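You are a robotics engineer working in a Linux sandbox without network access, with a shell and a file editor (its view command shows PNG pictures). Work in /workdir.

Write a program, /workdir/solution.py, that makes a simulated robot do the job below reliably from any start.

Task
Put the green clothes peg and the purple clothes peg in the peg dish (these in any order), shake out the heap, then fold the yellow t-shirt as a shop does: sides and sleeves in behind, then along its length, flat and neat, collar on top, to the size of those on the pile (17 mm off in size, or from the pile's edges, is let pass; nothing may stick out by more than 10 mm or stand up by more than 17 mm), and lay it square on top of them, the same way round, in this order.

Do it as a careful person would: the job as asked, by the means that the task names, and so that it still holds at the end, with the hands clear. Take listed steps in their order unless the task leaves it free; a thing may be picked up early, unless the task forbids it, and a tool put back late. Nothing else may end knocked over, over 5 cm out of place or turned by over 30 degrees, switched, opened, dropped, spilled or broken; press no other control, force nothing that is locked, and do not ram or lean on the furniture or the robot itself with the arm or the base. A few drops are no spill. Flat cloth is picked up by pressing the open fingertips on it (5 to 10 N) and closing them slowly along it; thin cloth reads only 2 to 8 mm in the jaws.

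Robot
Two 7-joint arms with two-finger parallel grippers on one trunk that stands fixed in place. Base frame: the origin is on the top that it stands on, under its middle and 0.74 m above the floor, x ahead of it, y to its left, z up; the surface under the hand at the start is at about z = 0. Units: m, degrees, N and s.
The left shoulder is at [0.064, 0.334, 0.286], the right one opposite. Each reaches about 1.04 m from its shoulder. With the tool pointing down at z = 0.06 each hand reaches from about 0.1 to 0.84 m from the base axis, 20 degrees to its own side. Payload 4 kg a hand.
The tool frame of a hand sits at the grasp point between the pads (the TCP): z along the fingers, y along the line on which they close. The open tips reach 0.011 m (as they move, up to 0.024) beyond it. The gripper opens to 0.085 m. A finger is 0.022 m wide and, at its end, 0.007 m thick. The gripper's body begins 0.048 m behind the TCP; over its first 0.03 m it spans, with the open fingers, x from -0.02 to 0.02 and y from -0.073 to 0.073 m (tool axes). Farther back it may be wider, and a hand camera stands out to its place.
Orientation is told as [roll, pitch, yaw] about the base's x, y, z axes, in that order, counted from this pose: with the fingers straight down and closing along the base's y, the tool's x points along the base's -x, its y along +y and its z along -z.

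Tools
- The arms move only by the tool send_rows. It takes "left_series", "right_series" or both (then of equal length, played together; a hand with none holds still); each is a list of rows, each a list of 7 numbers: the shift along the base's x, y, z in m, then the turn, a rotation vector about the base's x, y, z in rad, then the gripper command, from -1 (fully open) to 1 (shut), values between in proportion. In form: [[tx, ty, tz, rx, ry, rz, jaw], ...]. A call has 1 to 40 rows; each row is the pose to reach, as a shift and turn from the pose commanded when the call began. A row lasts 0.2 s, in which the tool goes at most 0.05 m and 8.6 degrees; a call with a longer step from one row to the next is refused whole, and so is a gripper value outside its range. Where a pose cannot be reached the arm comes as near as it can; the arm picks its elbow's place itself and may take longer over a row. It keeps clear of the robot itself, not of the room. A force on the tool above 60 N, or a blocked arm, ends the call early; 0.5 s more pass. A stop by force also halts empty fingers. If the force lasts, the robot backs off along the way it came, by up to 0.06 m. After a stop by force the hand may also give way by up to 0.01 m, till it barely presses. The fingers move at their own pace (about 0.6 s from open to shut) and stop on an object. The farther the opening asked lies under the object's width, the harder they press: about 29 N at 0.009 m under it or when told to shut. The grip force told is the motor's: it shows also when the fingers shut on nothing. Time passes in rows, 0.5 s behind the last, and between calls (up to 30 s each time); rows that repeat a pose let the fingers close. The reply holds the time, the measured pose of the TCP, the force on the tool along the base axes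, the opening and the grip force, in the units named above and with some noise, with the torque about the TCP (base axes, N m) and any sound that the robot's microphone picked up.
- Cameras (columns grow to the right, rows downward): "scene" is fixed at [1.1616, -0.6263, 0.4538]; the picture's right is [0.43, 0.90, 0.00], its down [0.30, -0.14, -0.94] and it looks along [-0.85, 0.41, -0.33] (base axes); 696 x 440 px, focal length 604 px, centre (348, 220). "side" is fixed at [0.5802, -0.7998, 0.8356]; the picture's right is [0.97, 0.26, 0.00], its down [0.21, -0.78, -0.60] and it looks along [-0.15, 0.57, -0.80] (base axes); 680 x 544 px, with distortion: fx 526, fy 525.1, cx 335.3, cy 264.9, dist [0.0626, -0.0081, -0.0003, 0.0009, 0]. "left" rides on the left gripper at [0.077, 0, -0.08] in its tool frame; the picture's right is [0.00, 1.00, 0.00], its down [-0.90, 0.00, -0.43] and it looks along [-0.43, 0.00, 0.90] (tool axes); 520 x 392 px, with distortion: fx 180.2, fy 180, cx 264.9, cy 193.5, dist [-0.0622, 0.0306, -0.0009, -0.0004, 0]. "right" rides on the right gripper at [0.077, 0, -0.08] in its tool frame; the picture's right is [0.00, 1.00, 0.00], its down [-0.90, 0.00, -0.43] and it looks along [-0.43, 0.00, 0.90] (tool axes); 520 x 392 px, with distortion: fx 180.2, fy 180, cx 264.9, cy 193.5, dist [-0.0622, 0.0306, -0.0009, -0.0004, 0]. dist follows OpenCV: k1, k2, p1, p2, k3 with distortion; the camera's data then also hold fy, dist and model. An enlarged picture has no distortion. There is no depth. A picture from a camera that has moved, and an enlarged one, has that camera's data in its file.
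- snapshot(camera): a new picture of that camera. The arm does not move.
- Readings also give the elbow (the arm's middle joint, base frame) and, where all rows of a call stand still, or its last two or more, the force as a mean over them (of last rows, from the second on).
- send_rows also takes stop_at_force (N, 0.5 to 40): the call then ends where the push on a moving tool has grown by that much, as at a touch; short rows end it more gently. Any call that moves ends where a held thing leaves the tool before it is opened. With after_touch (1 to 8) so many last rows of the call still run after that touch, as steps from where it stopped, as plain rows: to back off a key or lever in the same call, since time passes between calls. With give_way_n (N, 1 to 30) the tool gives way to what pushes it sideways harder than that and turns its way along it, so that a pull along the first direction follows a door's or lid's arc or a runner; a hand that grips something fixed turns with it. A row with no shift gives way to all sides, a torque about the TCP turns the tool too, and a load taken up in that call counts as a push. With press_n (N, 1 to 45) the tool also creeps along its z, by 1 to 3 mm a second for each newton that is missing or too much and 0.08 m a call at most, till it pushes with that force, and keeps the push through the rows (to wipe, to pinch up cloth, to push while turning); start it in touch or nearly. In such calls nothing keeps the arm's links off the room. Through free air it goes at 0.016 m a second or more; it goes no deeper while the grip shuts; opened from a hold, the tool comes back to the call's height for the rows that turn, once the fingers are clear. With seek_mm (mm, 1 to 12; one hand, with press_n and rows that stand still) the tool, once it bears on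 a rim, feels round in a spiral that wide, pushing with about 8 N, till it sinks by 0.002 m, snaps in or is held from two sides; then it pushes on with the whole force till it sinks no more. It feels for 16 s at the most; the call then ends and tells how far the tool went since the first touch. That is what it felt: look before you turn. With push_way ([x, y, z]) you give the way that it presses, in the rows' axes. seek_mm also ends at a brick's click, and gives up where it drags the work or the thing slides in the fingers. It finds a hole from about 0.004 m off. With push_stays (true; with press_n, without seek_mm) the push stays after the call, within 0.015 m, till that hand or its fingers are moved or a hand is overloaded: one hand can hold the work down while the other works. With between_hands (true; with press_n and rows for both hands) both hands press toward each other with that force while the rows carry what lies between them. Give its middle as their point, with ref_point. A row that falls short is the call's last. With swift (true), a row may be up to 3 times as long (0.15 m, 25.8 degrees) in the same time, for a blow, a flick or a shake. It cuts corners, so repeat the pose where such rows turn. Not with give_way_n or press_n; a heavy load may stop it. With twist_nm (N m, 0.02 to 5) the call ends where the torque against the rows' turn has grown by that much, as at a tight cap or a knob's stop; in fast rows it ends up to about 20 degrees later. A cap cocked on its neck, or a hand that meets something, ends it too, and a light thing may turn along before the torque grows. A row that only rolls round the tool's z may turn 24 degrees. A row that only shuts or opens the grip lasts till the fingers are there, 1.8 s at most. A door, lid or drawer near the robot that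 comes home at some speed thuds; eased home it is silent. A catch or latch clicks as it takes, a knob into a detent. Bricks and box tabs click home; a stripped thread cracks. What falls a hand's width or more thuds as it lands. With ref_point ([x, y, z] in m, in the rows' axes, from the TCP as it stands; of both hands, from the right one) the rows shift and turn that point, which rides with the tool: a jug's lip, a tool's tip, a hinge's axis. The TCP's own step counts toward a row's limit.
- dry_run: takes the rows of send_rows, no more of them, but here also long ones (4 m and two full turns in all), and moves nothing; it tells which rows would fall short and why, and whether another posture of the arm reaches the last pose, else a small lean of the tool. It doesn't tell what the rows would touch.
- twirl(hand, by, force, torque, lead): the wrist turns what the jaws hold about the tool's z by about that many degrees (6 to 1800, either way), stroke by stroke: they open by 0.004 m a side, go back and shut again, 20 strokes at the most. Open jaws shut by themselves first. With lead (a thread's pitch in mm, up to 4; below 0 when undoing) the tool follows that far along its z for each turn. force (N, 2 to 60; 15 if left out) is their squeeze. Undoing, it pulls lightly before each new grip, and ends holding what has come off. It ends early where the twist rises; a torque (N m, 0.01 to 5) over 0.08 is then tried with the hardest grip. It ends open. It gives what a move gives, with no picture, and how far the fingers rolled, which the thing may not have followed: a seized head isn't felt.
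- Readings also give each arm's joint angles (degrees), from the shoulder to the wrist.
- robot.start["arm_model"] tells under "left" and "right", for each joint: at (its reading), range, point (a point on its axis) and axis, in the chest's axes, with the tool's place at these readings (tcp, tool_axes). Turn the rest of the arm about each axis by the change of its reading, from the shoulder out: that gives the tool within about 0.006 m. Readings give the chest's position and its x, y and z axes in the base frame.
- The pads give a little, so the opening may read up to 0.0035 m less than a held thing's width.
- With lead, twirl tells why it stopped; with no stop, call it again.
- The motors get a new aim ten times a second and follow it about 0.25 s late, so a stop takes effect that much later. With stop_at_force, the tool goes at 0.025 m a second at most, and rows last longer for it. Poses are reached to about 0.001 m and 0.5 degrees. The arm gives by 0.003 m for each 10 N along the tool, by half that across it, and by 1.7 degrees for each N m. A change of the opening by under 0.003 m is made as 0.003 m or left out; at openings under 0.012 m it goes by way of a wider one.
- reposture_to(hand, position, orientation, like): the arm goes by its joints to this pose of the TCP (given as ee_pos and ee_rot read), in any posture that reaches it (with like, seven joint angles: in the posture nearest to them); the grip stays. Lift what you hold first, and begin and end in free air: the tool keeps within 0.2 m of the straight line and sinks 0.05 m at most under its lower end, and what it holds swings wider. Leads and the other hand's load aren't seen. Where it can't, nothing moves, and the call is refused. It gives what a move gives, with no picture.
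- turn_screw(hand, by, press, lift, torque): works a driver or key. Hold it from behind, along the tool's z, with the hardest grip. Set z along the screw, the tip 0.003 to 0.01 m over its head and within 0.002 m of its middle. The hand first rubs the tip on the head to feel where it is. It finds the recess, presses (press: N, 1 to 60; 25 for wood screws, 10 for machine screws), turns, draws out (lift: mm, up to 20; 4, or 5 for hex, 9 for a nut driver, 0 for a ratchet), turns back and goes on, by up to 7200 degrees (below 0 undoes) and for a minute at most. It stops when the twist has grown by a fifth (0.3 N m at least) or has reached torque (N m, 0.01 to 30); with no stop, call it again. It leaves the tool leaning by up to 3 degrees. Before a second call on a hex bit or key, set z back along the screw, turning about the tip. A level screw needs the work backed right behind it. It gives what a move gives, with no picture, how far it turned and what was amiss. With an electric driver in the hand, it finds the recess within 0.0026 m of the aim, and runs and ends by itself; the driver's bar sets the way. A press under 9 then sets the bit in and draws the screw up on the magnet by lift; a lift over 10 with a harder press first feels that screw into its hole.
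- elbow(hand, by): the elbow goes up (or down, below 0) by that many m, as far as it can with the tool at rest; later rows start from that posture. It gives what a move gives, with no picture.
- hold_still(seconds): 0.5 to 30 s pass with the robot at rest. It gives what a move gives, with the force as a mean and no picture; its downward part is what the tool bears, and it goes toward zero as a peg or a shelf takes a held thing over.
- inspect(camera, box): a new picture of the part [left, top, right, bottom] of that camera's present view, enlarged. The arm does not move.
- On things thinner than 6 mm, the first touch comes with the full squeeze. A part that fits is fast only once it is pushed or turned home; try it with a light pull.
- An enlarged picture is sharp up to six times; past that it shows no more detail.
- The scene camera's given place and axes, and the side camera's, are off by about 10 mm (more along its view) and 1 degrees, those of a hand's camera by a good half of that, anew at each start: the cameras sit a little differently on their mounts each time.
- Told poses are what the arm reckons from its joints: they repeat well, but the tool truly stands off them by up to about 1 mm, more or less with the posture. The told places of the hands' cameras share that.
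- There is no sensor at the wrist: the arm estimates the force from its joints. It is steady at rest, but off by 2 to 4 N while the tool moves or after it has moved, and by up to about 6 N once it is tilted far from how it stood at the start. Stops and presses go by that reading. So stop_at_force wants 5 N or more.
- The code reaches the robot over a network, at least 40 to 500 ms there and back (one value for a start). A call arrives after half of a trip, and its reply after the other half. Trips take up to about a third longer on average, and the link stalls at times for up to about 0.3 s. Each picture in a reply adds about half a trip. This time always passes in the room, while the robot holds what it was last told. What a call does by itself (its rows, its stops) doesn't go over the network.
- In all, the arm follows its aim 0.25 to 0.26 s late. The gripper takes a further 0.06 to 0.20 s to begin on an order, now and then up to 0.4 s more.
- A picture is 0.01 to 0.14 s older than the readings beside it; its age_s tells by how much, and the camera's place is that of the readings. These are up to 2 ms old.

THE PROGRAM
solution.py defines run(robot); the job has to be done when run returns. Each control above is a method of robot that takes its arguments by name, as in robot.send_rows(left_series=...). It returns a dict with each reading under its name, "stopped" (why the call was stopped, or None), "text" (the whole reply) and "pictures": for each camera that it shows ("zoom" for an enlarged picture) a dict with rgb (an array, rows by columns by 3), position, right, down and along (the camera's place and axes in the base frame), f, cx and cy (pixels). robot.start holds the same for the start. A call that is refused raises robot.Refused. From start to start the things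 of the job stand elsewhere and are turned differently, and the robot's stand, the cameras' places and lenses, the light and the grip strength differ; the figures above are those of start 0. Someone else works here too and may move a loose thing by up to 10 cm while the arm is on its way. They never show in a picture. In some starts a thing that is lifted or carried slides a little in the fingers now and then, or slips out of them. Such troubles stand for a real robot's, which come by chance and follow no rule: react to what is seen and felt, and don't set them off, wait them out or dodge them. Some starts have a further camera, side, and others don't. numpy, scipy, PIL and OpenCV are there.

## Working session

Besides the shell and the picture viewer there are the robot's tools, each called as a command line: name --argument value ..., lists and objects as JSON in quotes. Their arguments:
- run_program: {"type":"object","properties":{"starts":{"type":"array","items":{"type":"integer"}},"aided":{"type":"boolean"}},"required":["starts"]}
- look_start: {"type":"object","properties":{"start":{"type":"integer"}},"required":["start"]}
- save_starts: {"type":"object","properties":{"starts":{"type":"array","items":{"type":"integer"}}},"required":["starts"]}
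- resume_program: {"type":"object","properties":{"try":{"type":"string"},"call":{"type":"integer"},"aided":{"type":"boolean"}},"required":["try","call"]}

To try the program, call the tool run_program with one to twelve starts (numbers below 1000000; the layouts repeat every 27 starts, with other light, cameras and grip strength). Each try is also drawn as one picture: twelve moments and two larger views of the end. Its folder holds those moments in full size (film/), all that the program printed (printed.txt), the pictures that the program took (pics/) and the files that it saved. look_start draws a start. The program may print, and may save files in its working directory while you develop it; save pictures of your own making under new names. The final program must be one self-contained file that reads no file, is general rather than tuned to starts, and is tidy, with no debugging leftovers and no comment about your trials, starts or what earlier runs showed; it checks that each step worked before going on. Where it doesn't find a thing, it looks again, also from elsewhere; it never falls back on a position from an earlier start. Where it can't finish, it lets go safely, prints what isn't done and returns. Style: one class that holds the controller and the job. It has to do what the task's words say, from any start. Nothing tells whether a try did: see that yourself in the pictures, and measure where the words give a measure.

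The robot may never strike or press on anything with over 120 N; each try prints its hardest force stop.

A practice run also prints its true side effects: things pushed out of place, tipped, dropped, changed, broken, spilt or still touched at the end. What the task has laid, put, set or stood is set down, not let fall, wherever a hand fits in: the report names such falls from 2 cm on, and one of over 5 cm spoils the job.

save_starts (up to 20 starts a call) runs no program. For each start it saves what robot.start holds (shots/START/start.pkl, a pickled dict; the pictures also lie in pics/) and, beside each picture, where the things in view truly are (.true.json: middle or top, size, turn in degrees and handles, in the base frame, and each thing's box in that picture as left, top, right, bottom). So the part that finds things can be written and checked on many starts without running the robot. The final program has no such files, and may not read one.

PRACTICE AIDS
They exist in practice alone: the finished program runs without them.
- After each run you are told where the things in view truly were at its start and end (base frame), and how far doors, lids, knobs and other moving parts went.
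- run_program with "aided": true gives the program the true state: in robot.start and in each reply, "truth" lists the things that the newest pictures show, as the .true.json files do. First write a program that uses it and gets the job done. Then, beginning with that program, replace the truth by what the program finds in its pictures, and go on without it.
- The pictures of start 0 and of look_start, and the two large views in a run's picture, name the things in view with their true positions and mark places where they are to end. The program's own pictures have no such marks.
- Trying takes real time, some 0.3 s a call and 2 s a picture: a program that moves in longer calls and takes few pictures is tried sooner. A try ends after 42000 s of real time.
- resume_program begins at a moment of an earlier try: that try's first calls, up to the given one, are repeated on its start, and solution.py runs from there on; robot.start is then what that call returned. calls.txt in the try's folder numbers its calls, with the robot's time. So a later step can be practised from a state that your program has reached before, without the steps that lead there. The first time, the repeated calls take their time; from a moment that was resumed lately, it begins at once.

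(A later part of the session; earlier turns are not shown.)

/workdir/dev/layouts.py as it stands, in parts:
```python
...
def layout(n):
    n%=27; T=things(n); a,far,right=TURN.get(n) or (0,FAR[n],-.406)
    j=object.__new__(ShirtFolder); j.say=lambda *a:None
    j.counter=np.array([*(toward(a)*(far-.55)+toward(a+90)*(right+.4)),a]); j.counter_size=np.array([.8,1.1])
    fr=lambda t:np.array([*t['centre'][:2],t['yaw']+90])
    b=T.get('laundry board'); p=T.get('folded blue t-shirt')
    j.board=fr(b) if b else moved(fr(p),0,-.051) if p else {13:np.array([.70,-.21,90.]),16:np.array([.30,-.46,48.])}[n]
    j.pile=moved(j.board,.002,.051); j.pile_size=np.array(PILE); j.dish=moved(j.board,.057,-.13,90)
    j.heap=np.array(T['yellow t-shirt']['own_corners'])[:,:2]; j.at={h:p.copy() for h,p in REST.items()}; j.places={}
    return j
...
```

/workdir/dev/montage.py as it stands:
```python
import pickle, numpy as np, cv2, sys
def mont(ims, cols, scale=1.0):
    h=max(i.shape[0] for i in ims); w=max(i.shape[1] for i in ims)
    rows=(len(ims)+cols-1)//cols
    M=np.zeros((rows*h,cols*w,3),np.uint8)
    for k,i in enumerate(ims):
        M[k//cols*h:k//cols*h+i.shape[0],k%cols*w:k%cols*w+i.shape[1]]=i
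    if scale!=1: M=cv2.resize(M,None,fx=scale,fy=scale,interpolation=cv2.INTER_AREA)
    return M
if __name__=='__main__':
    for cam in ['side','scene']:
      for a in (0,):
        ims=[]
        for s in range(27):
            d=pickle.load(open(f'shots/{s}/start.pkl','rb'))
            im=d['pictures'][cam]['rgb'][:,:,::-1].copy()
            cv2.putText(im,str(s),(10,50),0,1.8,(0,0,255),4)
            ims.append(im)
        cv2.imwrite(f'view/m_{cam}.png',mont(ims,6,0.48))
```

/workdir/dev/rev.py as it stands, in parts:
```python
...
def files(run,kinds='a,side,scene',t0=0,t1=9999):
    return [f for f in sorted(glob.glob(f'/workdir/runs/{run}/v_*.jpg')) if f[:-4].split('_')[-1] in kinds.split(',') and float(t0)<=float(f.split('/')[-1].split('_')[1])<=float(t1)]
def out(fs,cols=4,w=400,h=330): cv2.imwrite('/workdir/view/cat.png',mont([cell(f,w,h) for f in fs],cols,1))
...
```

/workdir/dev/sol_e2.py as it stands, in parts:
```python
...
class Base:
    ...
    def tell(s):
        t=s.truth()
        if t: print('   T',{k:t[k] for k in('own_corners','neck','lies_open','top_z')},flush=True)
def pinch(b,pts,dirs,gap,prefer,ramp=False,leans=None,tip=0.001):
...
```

View /workdir/view/cat.png

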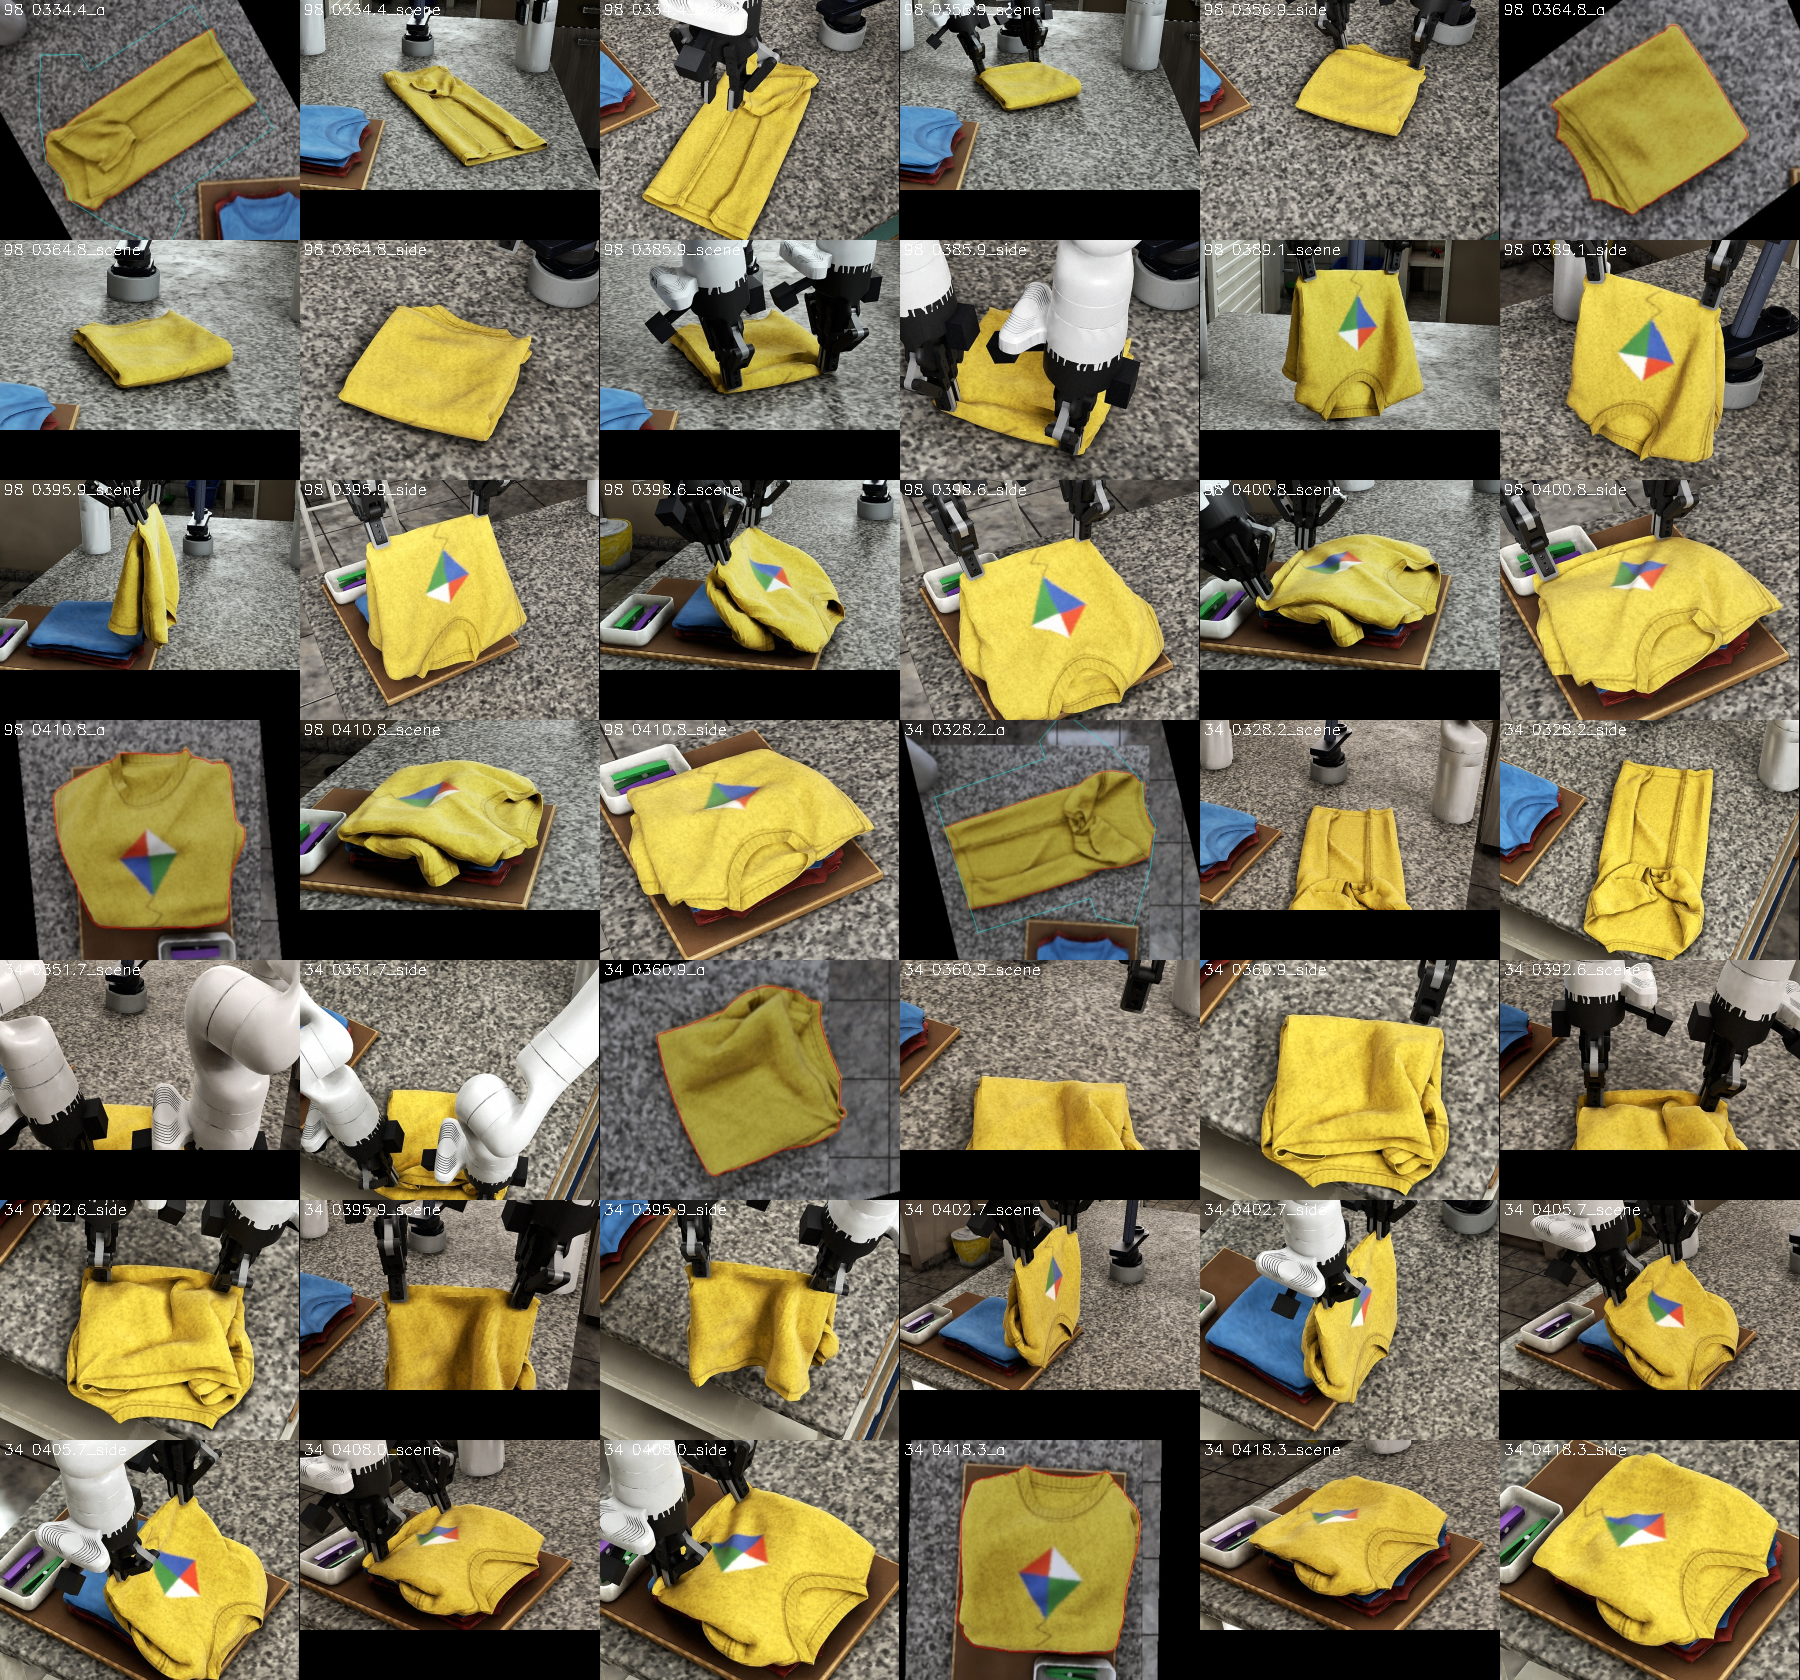

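```bash
cd /workdir && W=240 dev/lg 013_start123 013_start54 013_start166; python3 - <<'E'
import sys; sys.path.insert(0,'dev')
from rev import *
fs=files('013_start123','a,side,scene',150,9999)[-21:]+files('013_start54','a,side,scene',150,9999)[-21:]
print(len(fs)); out(fs,7,270,220)
E
```

```text
== 013_start123
[742s t=176.5] shirt [ 0.7448 -0.3202 81.9393] body [0.0841 0.2763 0.2871] sleeves 0.23027918989302418 0.2759705151803587 hem False up False [(2.14, 0.276, 0.227, 114, 101, 0.059), (2.55, 0.334, 0.247, 104, 101, 0.066)]
[754s t=176.5] lay 1.2172725598235137 [([ 0.7987, -0.2808, 159.1813]), ([ 0.6178, -0.2155, -20.8187])] [ 0.5342 0.0611 -120. ]
[840s t=204.1] edge left 41 2.23606797749979
[843s t=204.1] edge right 41 1.4142135623730951
[1241s t=222.1] span 0.4799999999999999
[1642s t=241.3] shirt [ 0.4024 -0.1883 61.8189] body [0.0037 0.1238 0.1354] sleeves 0.04476830167651096 0.06602854996317382 hem True up True [(0.65, 0.314, 0.303, 106, 101, 0.094), (2.84, 0.342, 0.311, 101, 79, 0.021)]
[1646s t=241.3] lay 1.7445720081890006 [([ 0.5379, -0.2342, 60.3635]), ([ 0.2938, -0.1008, 62.0905])] [ 0.4896 0.0971 -120. ]
[1707s t=262.7] edge left 41 1.4142135623730951
[1709s t=262.7] edge right 40 3.3839144678161843
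[1961s t=275.1] span 0.29799999999999993
[2412s t=292.2] shirt [ 0.5225 0.1223 238.5739] body [0.0014 0.0049 0.0129] sleeves 0.009142230410554864 0.061433433661645234 hem True up False [(0.44, 0.318, 0.314, 93, 101, 0.124), (2.54, 0.3, 0.26, 114, 93, 0.024)]
[2412s t=292.2] fold 0.07439786296640413 [([ 0.6336, 0.0389, 148.5739]), ([ 0.5361, -0.2636, 148.5739])]
[2450s t=306.1] edge left 40 2.23606797749979
[2453s t=306.1] edge right 42 2.53224755112299
[2866s t=322.5] side -1 -0.088 [ 0.5266 0.1253 238.7928] [[-0.0898, 0.1588], [-0.0903, 0.1568], [-0.0877, 0.1607], [-0.0867, 0.1702], [-0.0855, 0.1889], [-0.0846, 0.1832]]
[2866s t=322.5] fold 0.09127537829143688 [([ 0.3969, 0.1777, 328.7928]), ([ 0.1971, -0.0935, 328.7928])]
[2907s t=338.6] edge left 39 1.0
[2910s t=338.6] edge right 41 2.0
[3175s t=354.9] side 1 0.09210940378080104 [ 0.5274 0.1247 240.364 ] [[-0.0871, 0.0991], [-0.0892, 0.1045], [-0.0863, 0.104], [-0.0878, 0.102], [-0.0885, 0.1036], [-0.0892, 0.1009]]
[3175s t=354.9] strip [ 0.4129 -0.061 240.3253] [0.191 0.4456] -0.21827261835741718
[3176s t=354.9] fold 0.46698768333719876 [([ 0.39 , -0.2485, 420.3253]), ([ 0.2653, -0.1726, 420.3253])]
[3227s t=372.4] edge left 39 3.0
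[3229s t=372.4] edge right 38 2.8284271247461903
[3568s t=391.9] folded [-0.1001 -0.2208] [ 0.1052 -0.008 ]
[3586s t=398.2] packet [ 0.4674 0.0396 419.7625] [0.2027 0.2143] 1.9414698633857794
[3619s t=410.9] edge left 44 4.123105625617661
[3622s t=410.9] edge right 44 4.123105625617661
[4385s t=447.6] placed [ 0.0043 -0.013 ] 2.7167562898801236 [0.2063 0.2216] [-0.1004 -0.1282] [0.1118 0.1018]
== 013_start54
[790s t=194.7] shirt [ 0.7521 -0.1821 87.5533] body [0.0837 0.2765 0.2896] sleeves 0.2317074929950361 0.2736784902032907 hem False up False [(2.55, 0.258, 0.208, 103, 116, 0.065), (2.63, 0.28, 0.23, 114, 99, 0.042)]
[798s t=194.7] lay 0.6989807511819801 [([ 0.8034, -0.1328, 168.2101]), ([ 0.6141, -0.0972, -11.7899])] [ 0.6007 0.0907 -135. ]
[869s t=218.8] edge left 40 2.53224755112299
[872s t=218.8] edge right 41 1.0
[1311s t=238.8] span 0.48
[1795s t=260.9] shirt [ 0.4045 -0.1103 46.0425] body [0.0038 0.122 0.1319] sleeves 0.05082348899189906 0.06724050361527761 hem True up True [(0.74, 0.318, 0.31, 110, 102, 0.102), (3.4, 0.31, 0.265, 124, 93, -0.001)]
[1798s t=260.9] lay 1.2787805733814384 [([ 0.5242, -0.1909, 46.839 ]), ([ 0.3209, 0.006 , 45.59 ])] [ 0.5791 0.1191 -135. ]
[1846s t=279.4] edge left 39 1.4142135623730951
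[1849s t=279.4] edge right 40 3.605551275463989
[2150s t=292.9] span 0.298
[2618s t=310.7] shirt [ 0.5993 0.1293 224.339 ] body [0.0037 0.0107 0.015 ] sleeves 0.01926128289916236 0.023152343565459064 hem True up False [(0.88, 0.32, 0.314, 108, 104, 0.056), (3.23, 0.29, 0.255, 113, 108, 0.012)]
[2618s t=310.7] fold 0.02201090734752609 [([ 0.6772, 0.0158, 134.339 ]), ([ 0.504 , -0.2484, 134.339 ])]
[2657s t=328.8] edge left 38 2.8284271247461903
[2661s t=328.8] edge right 41 1.0
[2992s t=346.8] side -1 -0.088 [ 0.6011 0.1321 226.2756] [[-0.0873, 0.1653], [-0.0869, 0.1562], [-0.0828, 0.1587], [-0.0816, 0.2135], [-0.0804, 0.2362], [-0.0774, 0.1586]]
[2992s t=346.8] fold 0.01731015507658469 [([ 0.4791, 0.2136, 316.2756]), ([ 0.2256, 0.0418, 316.2756])]
[3033s t=364.7] edge left 38 2.23606797749979
[3035s t=364.7] edge right 40 2.0
[3331s t=384.2] side 1 0.096 [ 0.602 0.1293 226.3671] [[-0.0821, 0.1039], [-0.0835, 0.1082], [-0.0827, 0.1101], [-0.0842, 0.1077], [-0.085, 0.1031], [-0.0818, 0.1077]]
[3331s t=384.2] strip [ 0.4446 -0.0181 226.569 ] [0.1917 0.4443] -0.21622889843295506
[3331s t=384.2] fold 0.5053365017590247 [([ 0.6289, 0.0704, 226.569 ]), ([ 0.5289, 0.1771, 226.569 ])]
[3360s t=397.1] edge left 40 1.8251407699364424
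[3363s t=397.1] edge right 44 2.23606797749979
[3694s t=418.1] folded [-0.0997 -0.001 ] [0.11 0.2334]
[3710s t=424.9] packet [ 0.3602 -0.1033 231.6596] [0.1972 0.2355] 1.3125718510987503
[3745s t=438.9] edge left 40 1.4142135623730951
[3748s t=438.9] edge right 38 1.4142135623730951
[4578s t=484.6] placed [-0.0982 -0.0801] -61.54149992322948 [0.1252 0.2557] [-0.2342 -0.169 ] [-0.0137 0.0686]
[3984s t=448.7] stack 9 l [0.367, 0.023, 0.232, 4.706, -3.722, 141.66, 0.0] F[-0.2, -1.1, -1.7] g0.0027 J[48, 34, -18, 103, 21, 42, -40] r [0.471, -0.081, 0.232, -5.69, 12.15, 141.66, 0.0] F[-0.4, 0.5, -2.1] g0.0 J[13, 28, 0, 115, -20, 40, -36] SHORT stopped in row 3 (right hand): the held thing left the tool; the commanded pose is now the measured one [[0.2979, -0.0627, 0.1022], [0.4051, -0.1722, 0.1027]] ['left_joi
== 013_start166
[560s t=160.6] shirt [ 0.1278 0.6594 317.9243] body [0.0908 0.2577 0.2663] sleeves 0.24021240549321796 0.2534765062755101 hem False up False [(2.95, 0.26, 0.209, 109, 116, 0.049), (3.15, 0.282, 0.23, 113, 97, 0.025)]
[620s t=160.6] lay 3.5367160503631627 [([ 0.2748, 0.7116, -121.2691]), ([ 0.1783, 0.5439, 58.7309])] [ 0.3842 0.2011 -120. ]
[620s t=160.6] fetch 0.48373464966723656 [ 0.1783 0.5439 58.7309] [ 0.0384 -0.1963]
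[746s t=201.4] edge left 40 1.4142135623730951
[1027s t=216.0] shirt [ 0.286 0.5404 201.2529] body [0.0453 0.2707 0.2838] sleeves 0.22207482486210137 0.24219867368787018 hem False up False [(2.74, 0.288, 0.243, 108, 120, 0.037), (2.76, 0.37, 0.327, 90, 108, 0.046)]
[1037s t=216.0] lay 2.121667097310314 [([ 0.1639, 0.6344, -80.1453]), ([ 0.2113, 0.3672, 99.8547])] [ 0.3842 0.2011 -120. ]
[1122s t=244.6] edge left 41 1.4142135623730951
[1124s t=244.6] edge right 37 1.4142135623730951
[1568s t=261.6] span 0.4768476503195254
[1970s t=280.8] shirt [ 0.2345 -0.0496 61.1183] body [0.004 0.1279 0.1356] sleeves 0.053528291822900635 0.07336665090899079 hem True up True [(0.58, 0.312, 0.307, 108, 105, 0.089), (3.48, 0.314, 0.267, 86, 131, 0.003)]
[1972s t=280.8] lay 3.34828196251079 [([ 0.3707, -0.0945, 63.3392]), ([ 0.1285, 0.0424, 57.7288])] [ 0.3696 0.2371 -120. ]
[2014s t=295.5] edge left 40 5.521009528313442
[2016s t=295.5] edge right 41 5.0
[2312s t=304.9] span 0.2979999999999999
[2725s t=319.9] shirt [ 0.3849 0.2569 244.0928] body [0.0017 0.0052 0.0159] sleeves 0.06230397195703201 0.06412484965197314 hem True up False [(0.53, 0.324, 0.318, 83, 93, 0.142), (3.0, 0.25, 0.243, 120, 136, 0.039)]
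[2725s t=319.9] fold 0.08664562377957617 [([ 0.5062, 0.1848, 154.0928]), ([ 0.43 , -0.0475, 154.0928])]
[2758s t=330.7] edge left 41 1.4142135623730951
[2760s t=330.7] edge right 44 1.0
[2888s t=340.5] side -1 -0.088 [ 0.3811 0.255 244.5536] [[-0.1626, 0.1563], [-0.1613, 0.1574], [-0.1605, 0.1593], [-0.1938, 0.1721], [-0.177, 0.1845], [-0.166, 0.1734]]
[2889s t=340.5] fold 0.09436445359749832 [([ 0.5036, 0.1808, 154.5536]), ([ 0.3958, -0.0327, 154.5536])]
[2926s t=355.2] edge left 41 2.0
[2927s t=355.2] edge right 36 2.414213562373095
[3047s t=364.9] side -1 -0.088 [ 0.3815 0.2545 244.5676] [[-0.1624, 0.1565], [-0.1608, 0.1573], [-0.1588, 0.1593], [-0.1939, 0.1719], [-0.1765, 0.1824], [-0.1627, 0.1792]]
[3048s t=364.9] fold 0.09805030671673172 [([ 0.5011, 0.1743, 154.5676]), ([ 0.4266, -0.0494, 154.5676])]
[3085s t=379.4] edge left 38 2.23606797749979
[3086s t=379.4] edge right 41 3.605551275463989
[3324s t=393.2] side -1 -0.088 [ 0.3866 0.2546 244.0787] [[-0.0818, 0.1564], [-0.0863, 0.157], [-0.0869, 0.1593], [-0.0885, 0.1716], [-0.097, 0.1821], [-0.0979, 0.1739]]
[3324s t=393.2] fold 0.5970427302080031 [([ 0.2559, 0.2977, 334.0787]), ([ 0.0873, 0.005 , 334.0787])]
[3352s t=404.6] edge left 40 3.08113883008419
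[3353s t=404.6] edge right 39 3.605551275463989
[3411s t=410.9] side 1 0.0932869007511499 [ 0.3816 0.2552 246.035 ] [[-0.0859, 0.1512], [-0.0882, 0.1557], [-0.0851, 0.1615], [-0.0858, 0.1773], [-0.0913, 0.1883], [-0.091, 0.1698]]
[3411s t=410.9] fold 0.5997634611030529 [([ 0.2568, 0.2974, 336.035 ]), ([ 0.0891, 0.0042, 336.035 ])]
[3446s t=423.0] edge left 41 3.605551275463989
[3447s t=423.0] edge right 38 3.1622776601683795
[3496s t=429.3] side 1 0.0932869007511499 [ 0.3814 0.2557 246.0287] [[-0.086, 0.1511], [-0.088, 0.1559], [-0.0853, 0.1614], [-0.0854, 0.1773], [-0.091, 0.1896], [-0.0911, 0.1707]]
[3496s t=429.3] fold 0.5753650702088619 [([ 0.2567, 0.2979, 336.0287]), ([ 0.0893, 0.0067, 336.0287])]
[3523s t=441.6] edge left 40 3.3839144678161843
[3524s t=441.6] edge right 39 4.0
[3581s t=447.9] side 1 0.0932869007511499 [ 0.3814 0.2557 246.104 ] [[-0.0861, 0.1509], [-0.0881, 0.1555], [-0.0854, 0.1615], [-0.0858, 0.1776], [-0.0913, 0.1902], [-0.091, 0.1721]]
[3582s t=447.9] fold 0.6138168002512672 [([ 0.2567, 0.2991, 336.104 ]), ([ 0.0891, 0.0061, 336.104 ])]
[3610s t=460.8] edge left 41 3.605551275463989
[3611s t=460.8] edge right 38 4.242640687119285
[3656s t=467.2] side 1 0.0932869007511499 [ 0.3816 0.2556 246.0517] [[-0.0863, 0.1509], [-0.0884, 0.1557], [-0.0851, 0.1614], [-0.0859, 0.1775], [-0.0912, 0.1904], [-0.0913, 0.1702]]
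[1568s t=261.6] draw_out 6 l [0.422, -0.213, 0.42, -1.709, -26.778, 59.784, 0.0] F[-3.5, 1.1, -1.7] g0.0024 J[33, 38, -40, 38, 10, 86, 59] r [0.006, 0.027, 0.42, -26.778, 1.709, 239.784, 0.0] F[1.6, -3.2, -1.7] g0.0019 J[50, 7, -28, 80, -22, 96, -20] SHORT stopped in row 6 (right hand): the force on the tool changed by as much as was asked; the commanded pose now lies on the row's line, as far along as the tool go [[
[1906s t=273.3] release 8 l [0.604, 0.117, 0.004, 0.0, 0.0, 59.784, 0.024] F[-1.5, -0.2, -1.6] g0.0243 J[7, 57, -29, 74, 30, 55, 77] r [0.201, 0.349, 0.011, 21.137, 36.294, 239.784, 0.024] F[-0.9, -0.1, 1.6] g0.024 J[85, 51, 7, 95, 16, 0, -39] SHORT stopped in row 7 (right hand): the arm was blocked (arm near the robot's body); the commanded pose is now the measured one [[0.6007, 0.1118, 0.0273], [0.1927, 0.331, 0.03
[3360s t=406.0] pinch 2 l [0.241, 0.305, 0.034, -13.114, -26.982, 244.079, 0.032] F[0.0, 0.6, -1.3] g0.0321 J[-22, 34, 5, 137, -34, 38, -4] r [0.072, 0.012, 0.034, -18.51, -24.359, 244.079, 0.032] F[-0.8, -1.5, 0.0] g0.0324 J[56, 52, -34, 95, 12, 65, -29] SHORT [[0.2459, 0.3145, 0.0542], [0.0804, 0.0254, 0.0599]] ['left_joint angles: [-22.0, 34.4, 5.6, 137.4, -34.0, 38.9, -4.3]', 'right_joint angles: [56.0, 52.1, -34
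[3374s t=406.8] pinch 5 l [0.241, 0.305, 0.064, -10.491, -21.585, 244.079, 0.032] F[-0.4, 0.9, -0.4] g0.0321 J[-21, 34, 4, 139, -36, 33, -3] r [0.072, 0.012, 0.064, -10.491, -21.585, 244.079, 0.032] F[-0.6, -0.7, 0.6] g0.0324 J[56, 51, -34, 95, 12, 65, -30] SHORT [[0.2451, 0.3136, 0.0428], [0.0806, 0.0257, 0.0603]] ['left_joint angles: [-21.2, 34.9, 4.2, 139.7, -36.7, 33.0, -3.1]', 'right_joint angles: [56.0, 51.9, -
[3454s t=424.4] pinch 2 l [0.241, 0.304, 0.034, -12.185, -27.414, 246.035, 0.032] F[-0.7, 1.1, -0.7] g0.0321 J[-24, 34, 4, 138, -34, 37, -4] r [0.074, 0.011, 0.034, -17.668, -24.977, 246.035, 0.032] F[1.5, -1.6, 1.1] g0.0316 J[56, 52, -34, 95, 13, 66, -28] SHORT [[0.2449, 0.3147, 0.0537], [0.0814, 0.0254, 0.0601]] ['left_joint angles: [-24.4, 34.2, 4.0, 138.5, -34.9, 37.1, -4.4]', 'right_joint angles: [56.6, 52.2, -3
[3466s t=425.2] pinch 5 l [0.241, 0.304, 0.064, -9.748, -21.931, 246.035, 0.032] F[-0.1, 0.6, -1.0] g0.0321 J[-23, 34, 2, 140, -37, 31, -3] r [0.074, 0.011, 0.064, -9.748, -21.931, 246.035, 0.032] F[0.2, -1.6, 0.8] g0.0316 J[56, 52, -34, 95, 14, 65, -28] SHORT [[0.2449, 0.3145, 0.0423], [0.081, 0.0249, 0.0578]] ['left_joint angles: [-23.4, 34.9, 2.7, 140.3, -37.3, 31.9, -3.3]', 'right_joint angles: [56.9, 52.0, -34.6
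[3532s t=442.9] pinch 2 l [0.241, 0.305, 0.034, -12.188, -27.412, 246.029, 0.032] F[-0.3, -0.3, -1.0] g0.0321 J[-24, 34, 2, 138, -33, 36, -6] r [0.074, 0.014, 0.034, -17.671, -24.975, 246.029, 0.032] F[-0.5, -2.0, 0.4] g0.0321 J[56, 52, -34, 95, 13, 65, -27] SHORT [[0.2452, 0.3143, 0.0533], [0.0811, 0.0254, 0.0568]] ['left_joint angles: [-24.8, 34.1, 2.7, 138.4, -33.8, 36.6, -6.4]', 'right_joint angles: [56.3, 52.3, 
[3546s t=443.8] pinch 4 l [0.241, 0.305, 0.064, -9.751, -21.93, 246.029, 0.032] F[-0.5, 1.1, -1.3] g0.0321 J[-22, 35, 1, 142, -41, 25, -2] r [0.074, 0.014, 0.064, -9.751, -21.93, 246.029, 0.032] F[-1.0, -0.4, 0.7] g0.0321 J[56, 52, -34, 95, 13, 65, -28] SHORT [[0.2448, 0.3136, 0.0313], [0.0811, 0.0251, 0.0545]] ['left_joint angles: [-22.1, 35.5, 1.0, 142.6, -41.1, 25.8, -2.3]', 'right_joint angles: [56.9, 52.3, -34.1
[3619s t=462.3] pinch 2 l [0.241, 0.306, 0.034, -12.152, -27.428, 246.104, 0.032] F[-0.6, 0.7, -2.5] g0.0321 J[-24, 34, 4, 138, -35, 37, -4] r [0.074, 0.013, 0.034, -17.638, -24.998, 246.104, 0.032] F[0.1, -1.3, 0.2] g0.0324 J[56, 52, -34, 95, 13, 66, -28] SHORT [[0.2448, 0.3162, 0.0535], [0.0814, 0.0255, 0.0581]] ['left_joint angles: [-24.0, 34.3, 4.9, 138.3, -35.0, 37.7, -4.0]', 'right_joint angles: [56.6, 52.5, -3
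[3625s t=463.1] pinch 4 l [0.241, 0.306, 0.064, -9.722, -21.943, 246.104, 0.032] F[-0.3, 0.6, -2.4] g0.0321 J[-20, 35, 2, 142, -43, 26, 0] r [0.074, 0.013, 0.064, -9.722, -21.943, 246.104, 0.032] F[-0.1, -1.3, 0.1] g0.0324 J[56, 52, -34, 95, 13, 66, -28] SHORT [[0.2451, 0.3141, 0.0309], [0.0814, 0.0257, 0.0584]] ['left_joint angles: [-20.9, 35.5, 2.9, 142.6, -43.0, 26.4, 0.1]', 'right_joint angles: [56.7, 52.4, -34.7
42
```

View /workdir/view/cat.png

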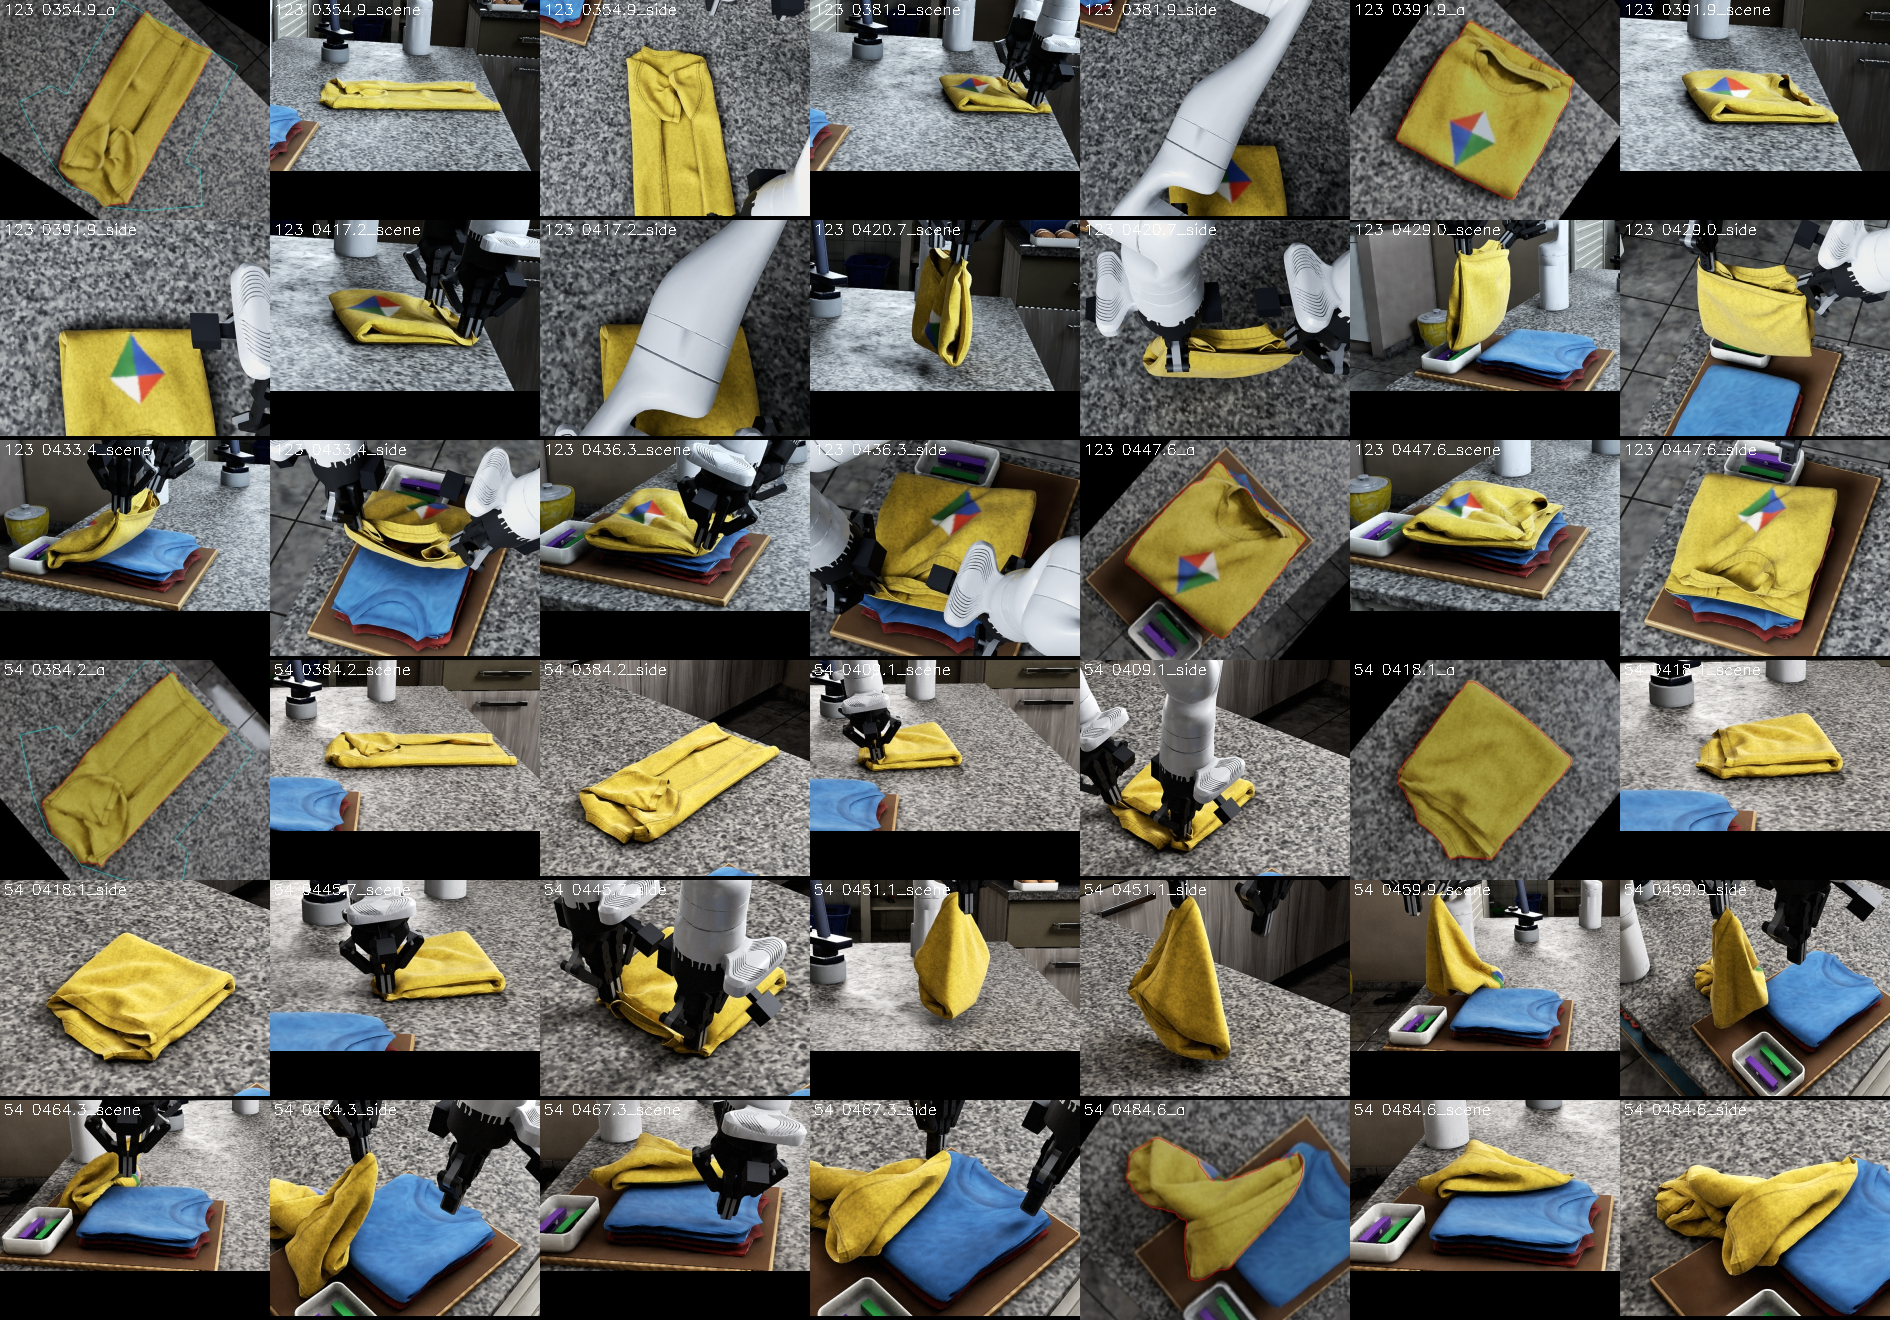

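```bash
cd /workdir && cat > dev/tr.py <<'E'
"""tr.py run...: true corners of the shirt in its own frame at each dev shot"""
import sys,re,ast,numpy as np
np.set_printoptions(suppress=True,precision=0,linewidth=220)
for run in sys.argv[1:]:
    print('==',run); L=[l for l in open(f'/workdir/runs/{run}/log.txt') if 'TRUTH' in l]
    for l in L[-12:]:
        t=re.search(r't=([\d.]+)',l)[1]; d=ast.literal_eval(l[l.index('{'):]); o=np.array(d['own_corners']); n=np.array(d['neck']); c=np.array(d['centre'])
        print(t,'top %3.0f mean %3.0f'%(d['top_z']*1e3,c[2]*1e3),'hem gap %3.0f'%(np.linalg.norm(o[0]-o[1])*1e3),'cuff gap %3.0f'%(np.linalg.norm(o[2]-o[3])*1e3),'hem-neck %3.0f'%(np.linalg.norm(o[:2].mean(0)-n)*1e3),'z',o[:,2]*1e3,int(n[2]*1e3),'open',d['lies_open'])
E
python3 dev/tr.py 013_start{157,98,34,123,54}; grep -A22 'packet' runs/013_start157/log.txt | grep -v TRUTH | cut -c1-330 | tail -20
```

```text
== 013_start157
284.9 top 483 mean 252 hem gap 314 cuff gap 362 hem-neck 420 z [463. 477. 115. 124.] 50 open 0.14
302.3 top  33 mean   4 hem gap 318 cuff gap 417 hem-neck 423 z [16.  3.  3.  4.] 2 open 0.94
334.8 top  33 mean   6 hem gap 182 cuff gap 129 hem-neck 424 z [16. 14. 12.  4.] 2 open 0.71
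368.6 top  43 mean   8 hem gap  45 cuff gap  76 hem-neck 421 z [ 7. 14. 12. 26.] 2 open 0.53
394.0 top  36 mean  12 hem gap  50 cuff gap  71 hem-neck  38 z [10. 19.  7. 15.] 3 open 0.28
403.7 top  35 mean  12 hem gap  60 cuff gap  71 hem-neck  39 z [ 9.  8.  8. 14.] 2 open 0.29
430.5 top  35 mean  11 hem gap  63 cuff gap  73 hem-neck  40 z [12.  9.  8. 14.] 2 open 0.27
435.3 top 254 mean 144 hem gap  83 cuff gap  71 hem-neck  59 z [ 56.  62.  93. 108.] 11 open 0.09
443.1 top 286 mean 175 hem gap 130 cuff gap  43 hem-neck  57 z [ 89.  91. 104. 126.] 45 open 0.11
447.5 top 163 mean  84 hem gap 130 cuff gap  42 hem-neck  62 z [55. 58. 54. 65.] 14 open 0.23
450.5 top  88 mean  66 hem gap 128 cuff gap  38 hem-neck  60 z [59. 57. 64. 64.] 42 open 0.31
462.1 top  88 mean  66 hem gap 131 cuff gap  38 hem-neck  59 z [58. 57. 67. 65.] 52 open 0.32
== 013_start98
254.5 top 482 mean 245 hem gap 312 cuff gap 353 hem-neck 428 z [468. 476. 116. 114.] 44 open 0.15
270.9 top  24 mean   4 hem gap 313 cuff gap 447 hem-neck 426 z [11.  8. 14.  9.] 2 open 0.96
301.2 top  27 mean   6 hem gap 188 cuff gap 178 hem-neck 428 z [12. 12. 12. 10.] 2 open 0.74
334.4 top  29 mean   8 hem gap  59 cuff gap  69 hem-neck 422 z [14. 12. 12. 18.] 2 open 0.54
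356.9 top  44 mean  13 hem gap  58 cuff gap  71 hem-neck  32 z [ 9. 17.  9. 10.] 3 open 0.28
364.8 top  43 mean  13 hem gap  58 cuff gap  72 hem-neck  32 z [ 4.  7.  9. 11.] 2 open 0.28
385.9 top  34 mean  11 hem gap  60 cuff gap  72 hem-neck  33 z [ 7.  7.  9. 12.] 2 open 0.27
389.1 top 256 mean 137 hem gap 178 cuff gap  63 hem-neck  75 z [38. 61. 88. 38.] 10 open 0.14
395.9 top 287 mean 167 hem gap 208 cuff gap  77 hem-neck  72 z [ 71.  91. 109.  67.] 44 open 0.14
398.6 top 162 mean  79 hem gap 192 cuff gap  78 hem-neck  84 z [33. 23. 56. 55.] 11 open 0.27
400.8 top  89 mean  65 hem gap 212 cuff gap  77 hem-neck  79 z [26. 38. 59. 57.] 55 open 0.35
410.8 top  91 mean  65 hem gap 210 cuff gap  77 hem-neck  76 z [26. 35. 59. 56.] 50 open 0.35
== 013_start34
249.9 top 481 mean 245 hem gap 313 cuff gap 359 hem-neck 425 z [467. 469. 111. 117.] 43 open 0.15
266.1 top  26 mean   4 hem gap 315 cuff gap 405 hem-neck 423 z [  9.   9. -29.   1.] 2 open 0.94
298.9 top  42 mean   7 hem gap 194 cuff gap 238 hem-neck 427 z [12. 19. 30.  1.] 2 open 0.72
328.2 top  37 mean   8 hem gap  69 cuff gap  71 hem-neck 418 z [13. 18. 28. 18.] 2 open 0.57
351.7 top  59 mean  15 hem gap  90 cuff gap  43 hem-neck  34 z [16. 36. 31. 15.] 2 open 0.28
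360.9 top  58 mean  15 hem gap  83 cuff gap  42 hem-neck  19 z [ 8. 14. 32. 16.] 2 open 0.29
392.6 top  57 mean  13 hem gap  86 cuff gap  46 hem-neck  23 z [ 7. 13. 33. 17.] 2 open 0.26
395.9 top 246 mean 143 hem gap 118 cuff gap  58 hem-neck  59 z [ 54.  38. 160. 118.] 16 open 0.11
402.7 top 279 mean 175 hem gap 136 cuff gap  60 hem-neck  57 z [ 85.  74. 192. 144.] 45 open 0.11
405.7 top 162 mean  87 hem gap 134 cuff gap  65 hem-neck  57 z [60. 54. 79. 78.] 14 open 0.22
408.0 top  91 mean  69 hem gap 142 cuff gap  64 hem-neck  51 z [57. 58. 61. 82.] 50 open 0.3
418.3 top  93 mean  69 hem gap 145 cuff gap  64 hem-neck  45 z [56. 59. 61. 82.] 55 open 0.31
== 013_start123
276.2 top 483 mean 252 hem gap 319 cuff gap 317 hem-neck 426 z [469. 482. 116. 118.] 50 open 0.15
292.2 top  25 mean   4 hem gap 320 cuff gap 369 hem-neck 425 z [ 9.  5.  9. 19.] 2 open 0.93
322.5 top  26 mean   6 hem gap 188 cuff gap  97 hem-neck 430 z [10. 12. 14. 19.] 2 open 0.71
354.9 top  31 mean   8 hem gap  56 cuff gap  30 hem-neck 423 z [13. 11. 11.  7.] 2 open 0.54
381.9 top  41 mean  14 hem gap  61 cuff gap  23 hem-neck  44 z [15. 10. 23.  6.] 22 open 0.28
391.9 top  41 mean  14 hem gap  58 cuff gap  24 hem-neck  34 z [14. 10. 23.  6.] 23 open 0.28
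417.2 top  40 mean  13 hem gap  77 cuff gap  24 hem-neck  30 z [12. 18. 23.  7.] 19 open 0.27
420.7 top 232 mean 116 hem gap  76 cuff gap  25 hem-neck  26 z [217. 230. 116. 130.] 215 open 0.08
429.0 top 267 mean 150 hem gap  72 cuff gap  23 hem-neck  24 z [251. 258. 147. 161.] 254 open 0.09
433.4 top 156 mean  77 hem gap  73 cuff gap  13 hem-neck  27 z [132. 144.  71.  66.] 144 open 0.22
436.3 top  95 mean  67 hem gap  71 cuff gap  11 hem-neck  22 z [62. 68. 68. 60.] 79 open 0.27
447.6 top  95 mean  67 hem gap  69 cuff gap   9 hem-neck  21 z [65. 61. 68. 61.] 81 open 0.28
== 013_start54
294.0 top 482 mean 248 hem gap 313 cuff gap 324 hem-neck 426 z [468. 476. 116. 122.] 46 open 0.14
310.7 top  30 mean   5 hem gap 318 cuff gap 440 hem-neck 420 z [7. 8. 5. 6.] 2 open 0.93
346.8 top  31 mean   6 hem gap 197 cuff gap 176 hem-neck 426 z [ 6. 10. 16.  6.] 3 open 0.71
384.2 top  29 mean   8 hem gap  56 cuff gap  64 hem-neck 421 z [10. 10. 14. 17.] 4 open 0.54
409.1 top  44 mean  14 hem gap  61 cuff gap  64 hem-neck  40 z [20. 20. 11. 15.] 7 open 0.28
418.1 top  44 mean  13 hem gap  60 cuff gap  64 hem-neck  42 z [18.  7. 11. 15.] 2 open 0.29
445.7 top  44 mean  13 hem gap  60 cuff gap  62 hem-neck  15 z [17.  6. 11. 15.] 23 open 0.26
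451.1 top 253 mean 111 hem gap  98 cuff gap  58 hem-neck  34 z [225. 135. 156. 118.] 187 open 0.13
459.9 top 285 mean  81 hem gap 172 cuff gap  60 hem-neck 206 z [259.  94.  32.  40.] 12 open 0.17
464.3 top 167 mean  52 hem gap 163 cuff gap  60 hem-neck 158 z [152.  37.  31.  39.] 11 open 0.19
467.3 top 102 mean  48 hem gap 161 cuff gap  59 hem-neck 171 z [76. 67. 31. 41.] 12 open 0.21
484.6 top 100 mean  45 hem gap 161 cuff gap  59 hem-neck 172 z [81. 65. 29. 42.] 12 open 0.22
[3685s t=410.5] packet [  0.2791   0.0689 206.0902] [0.1929 0.2308] 1.4657928830892786
[3716s t=422.9]    go 12 l [0.352, 0.186, 0.082, -5.389, -2.639, 116.09, 0.034] F[-1.5, -0.1, -0.6] g0.0343 J[9, 25, -15, 121, 2, 38, 38] r [0.423, 0.04, 0.082, -10.666, 8.139, 116.09, 0.034] F[-0.7, 1.0, -0.2] g0.0343 J[39, 42, 3, 85, -18, 57, -89]
[3722s t=424.3] edge left 41 1.4142135623730951
[3724s t=424.3] edge right 42 1.4142135623730951
[3733s t=426.7]    pinch 2 l [0.344, 0.182, 0.032, -5.389, -2.639, 116.09, 0.034] F[-1.9, -1.3, -0.8] g0.0343 J[12, 31, -13, 124, 4, 28, 35] r [0.408, 0.051, 0.034, -13.305, 13.527, 116.09, 0.034] F[-1.2, 0.7, -1.0] g0.0343 J[34, 46, -1, 89, -24, 49, -82]
[3775s t=428.5]    pinch 4 l [0.344, 0.182, 0.004, -5.389, -2.639, 116.09, 0.034] F[-1.4, -0.6, 7.5] g0.0354 J[13, 35, -12, 125, 5, 23, 35] r [0.408, 0.051, 0.006, -10.666, 8.139, 116.09, 0.034] F[-2.0, 0.6, 4.5] g0.0343 J[41, 49, 3, 88, -20, 48, -88]
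[3854s t=430.5]    pinch 5 l [0.329, 0.175, 0.002, -5.389, -2.639, 116.09, 0.0] F[2.3, 0.3, 11.5] g0.0068 J[15, 34, -12, 127, 5, 22, 33] r [0.393, 0.043, 0.004, -10.666, 8.139, 116.09, 0.0] F[2.3, 2.4, 5.8] g0.0082 J[41, 47, 2, 92, -21, 45, -87]
[4040s t=435.3]    stack 9 l [0.189, 0.106, 0.237, 2.639, -5.389, 116.09, 0.0] F[-0.9, 0.5, 0.9] g0.0061 J[29, -8, -24, 122, -5, 59, 12] r [0.253, -0.025, 0.237, -5.277, 10.777, 116.09, 0.0] F[-0.2, 2.4, -2.2] g0.0071 J[51, 6, 4, 109, -13, 60, -103]
[4168s t=440.2]    stack 10 l [0.331, 0.061, 0.307, 4.83, -3.485, 144.165, 0.0] F[-1.8, -1.1, -0.7] g0.0051 J[25, 6, -22, 96, 3, 71, -12] r [0.449, -0.024, 0.307, -9.66, 6.971, 144.165, 0.0] F[-1.3, 1.4, -1.5] g0.0071 J[34, 28, 6, 64, -13, 91, -64]
[4236s t=443.1]    stack 10 l [0.534, -0.009, 0.271, 6.054, -11.973, 180.26, 0.0] F[0.6, -0.8, -1.0] g0.0048 J[23, 30, -14, 70, 1, 67, -35] r [0.68, -0.009, 0.271, 5.918, 18.027, 180.26, 0.0] F[-0.5, 1.0, -0.2] g0.0068 J[20, 47, 0, 38, -15, 81, -19]
[4358s t=447.5]    stack 8 l [0.534, -0.158, 0.147, 6.038, -0.973, 180.26, 0.0] F[-0.3, 1.3, 0.9] g0.0048 J[45, 54, -7, 45, 9, 75, -51] r [0.68, -0.157, 0.147, -6.043, 16.973, 180.26, 0.0] F[-1.3, 1.1, -1.9] g0.0068 J[6, 55, 0, 44, -18, 83, -3]
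[4456s t=450.5]    stack 5 l [0.534, -0.236, 0.062, 18.126, 2.082, 180.26, 0.0] F[-1.0, -0.1, 2.5] g0.0048 J[57, 65, 1, 40, 16, 67, -62] r [0.68, -0.236, 0.062, -5.955, 19.973, 180.26, 0.0] F[-0.9, 2.8, 2.1] g0.0071 J[-2, 59, -1, 53, -19, 74, 8]
[4554s t=453.8]    release 6 l [0.534, -0.266, 0.053, 18.0, 0.082, 180.26, 0.024] F[-1.6, -1.2, 4.5] g0.0235 J[58, 69, 0, 32, 15, 69, -62] r [0.68, -0.266, 0.05, 0.0, 0.0, 180.26, 0.024] F[1.4, -1.9, 6.1] g0.0248 J[9, 54, 8, 62, -7, 63, 0]
[4599s t=456.3]    release 4 l [0.534, -0.266, 0.13, 24.027, -5.891, 180.26, 0.024] F[-2.8, 0.7, 0.2] g0.0235 J[59, 57, 0, 48, 19, 58, -67] r [0.68, -0.266, 0.13, 0.0, 0.0, 180.26, 0.024] F[-0.5, 0.8, 0.3] g0.0241 J[9, 50, 8, 57, -7, 73, -1]
[4609s t=460.7]    go 17 l [0.4, 0.3, 0.34, 0.0, 0.0, 180.0, 0.085] F[-0.5, 0.5, -0.2] g0.0853 J[7, 3, 3, 94, 0, 81, -3] r [0.543, -0.15, 0.287, 7.984, 0.502, 183.6, 0.085] F[0.6, -0.1, -0.2] g0.0853 J[27, 23, 8, 79, -1, 69, -16]
[4623s t=462.1] placed [0.0017 0.0047] -0.05738880749234454 [0.2106 0.2455] [-0.1091 -0.1181] [0.1139 0.1275]
[4628s t=467.9]    go 7 l [0.4, 0.3, 0.34, 0.0, 0.0, 180.0, 0.085] F[-0.6, 0.5, -0.5] g0.0853 J[8, 3, 3, 94, 0, 81, -4] r [0.4, -0.3, 0.34, 0.0, 0.0, 180.0, 0.085] F[1.3, 2.3, -1.1] g0.0853 J[16, 3, 12, 94, 0, 81, -3]
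```

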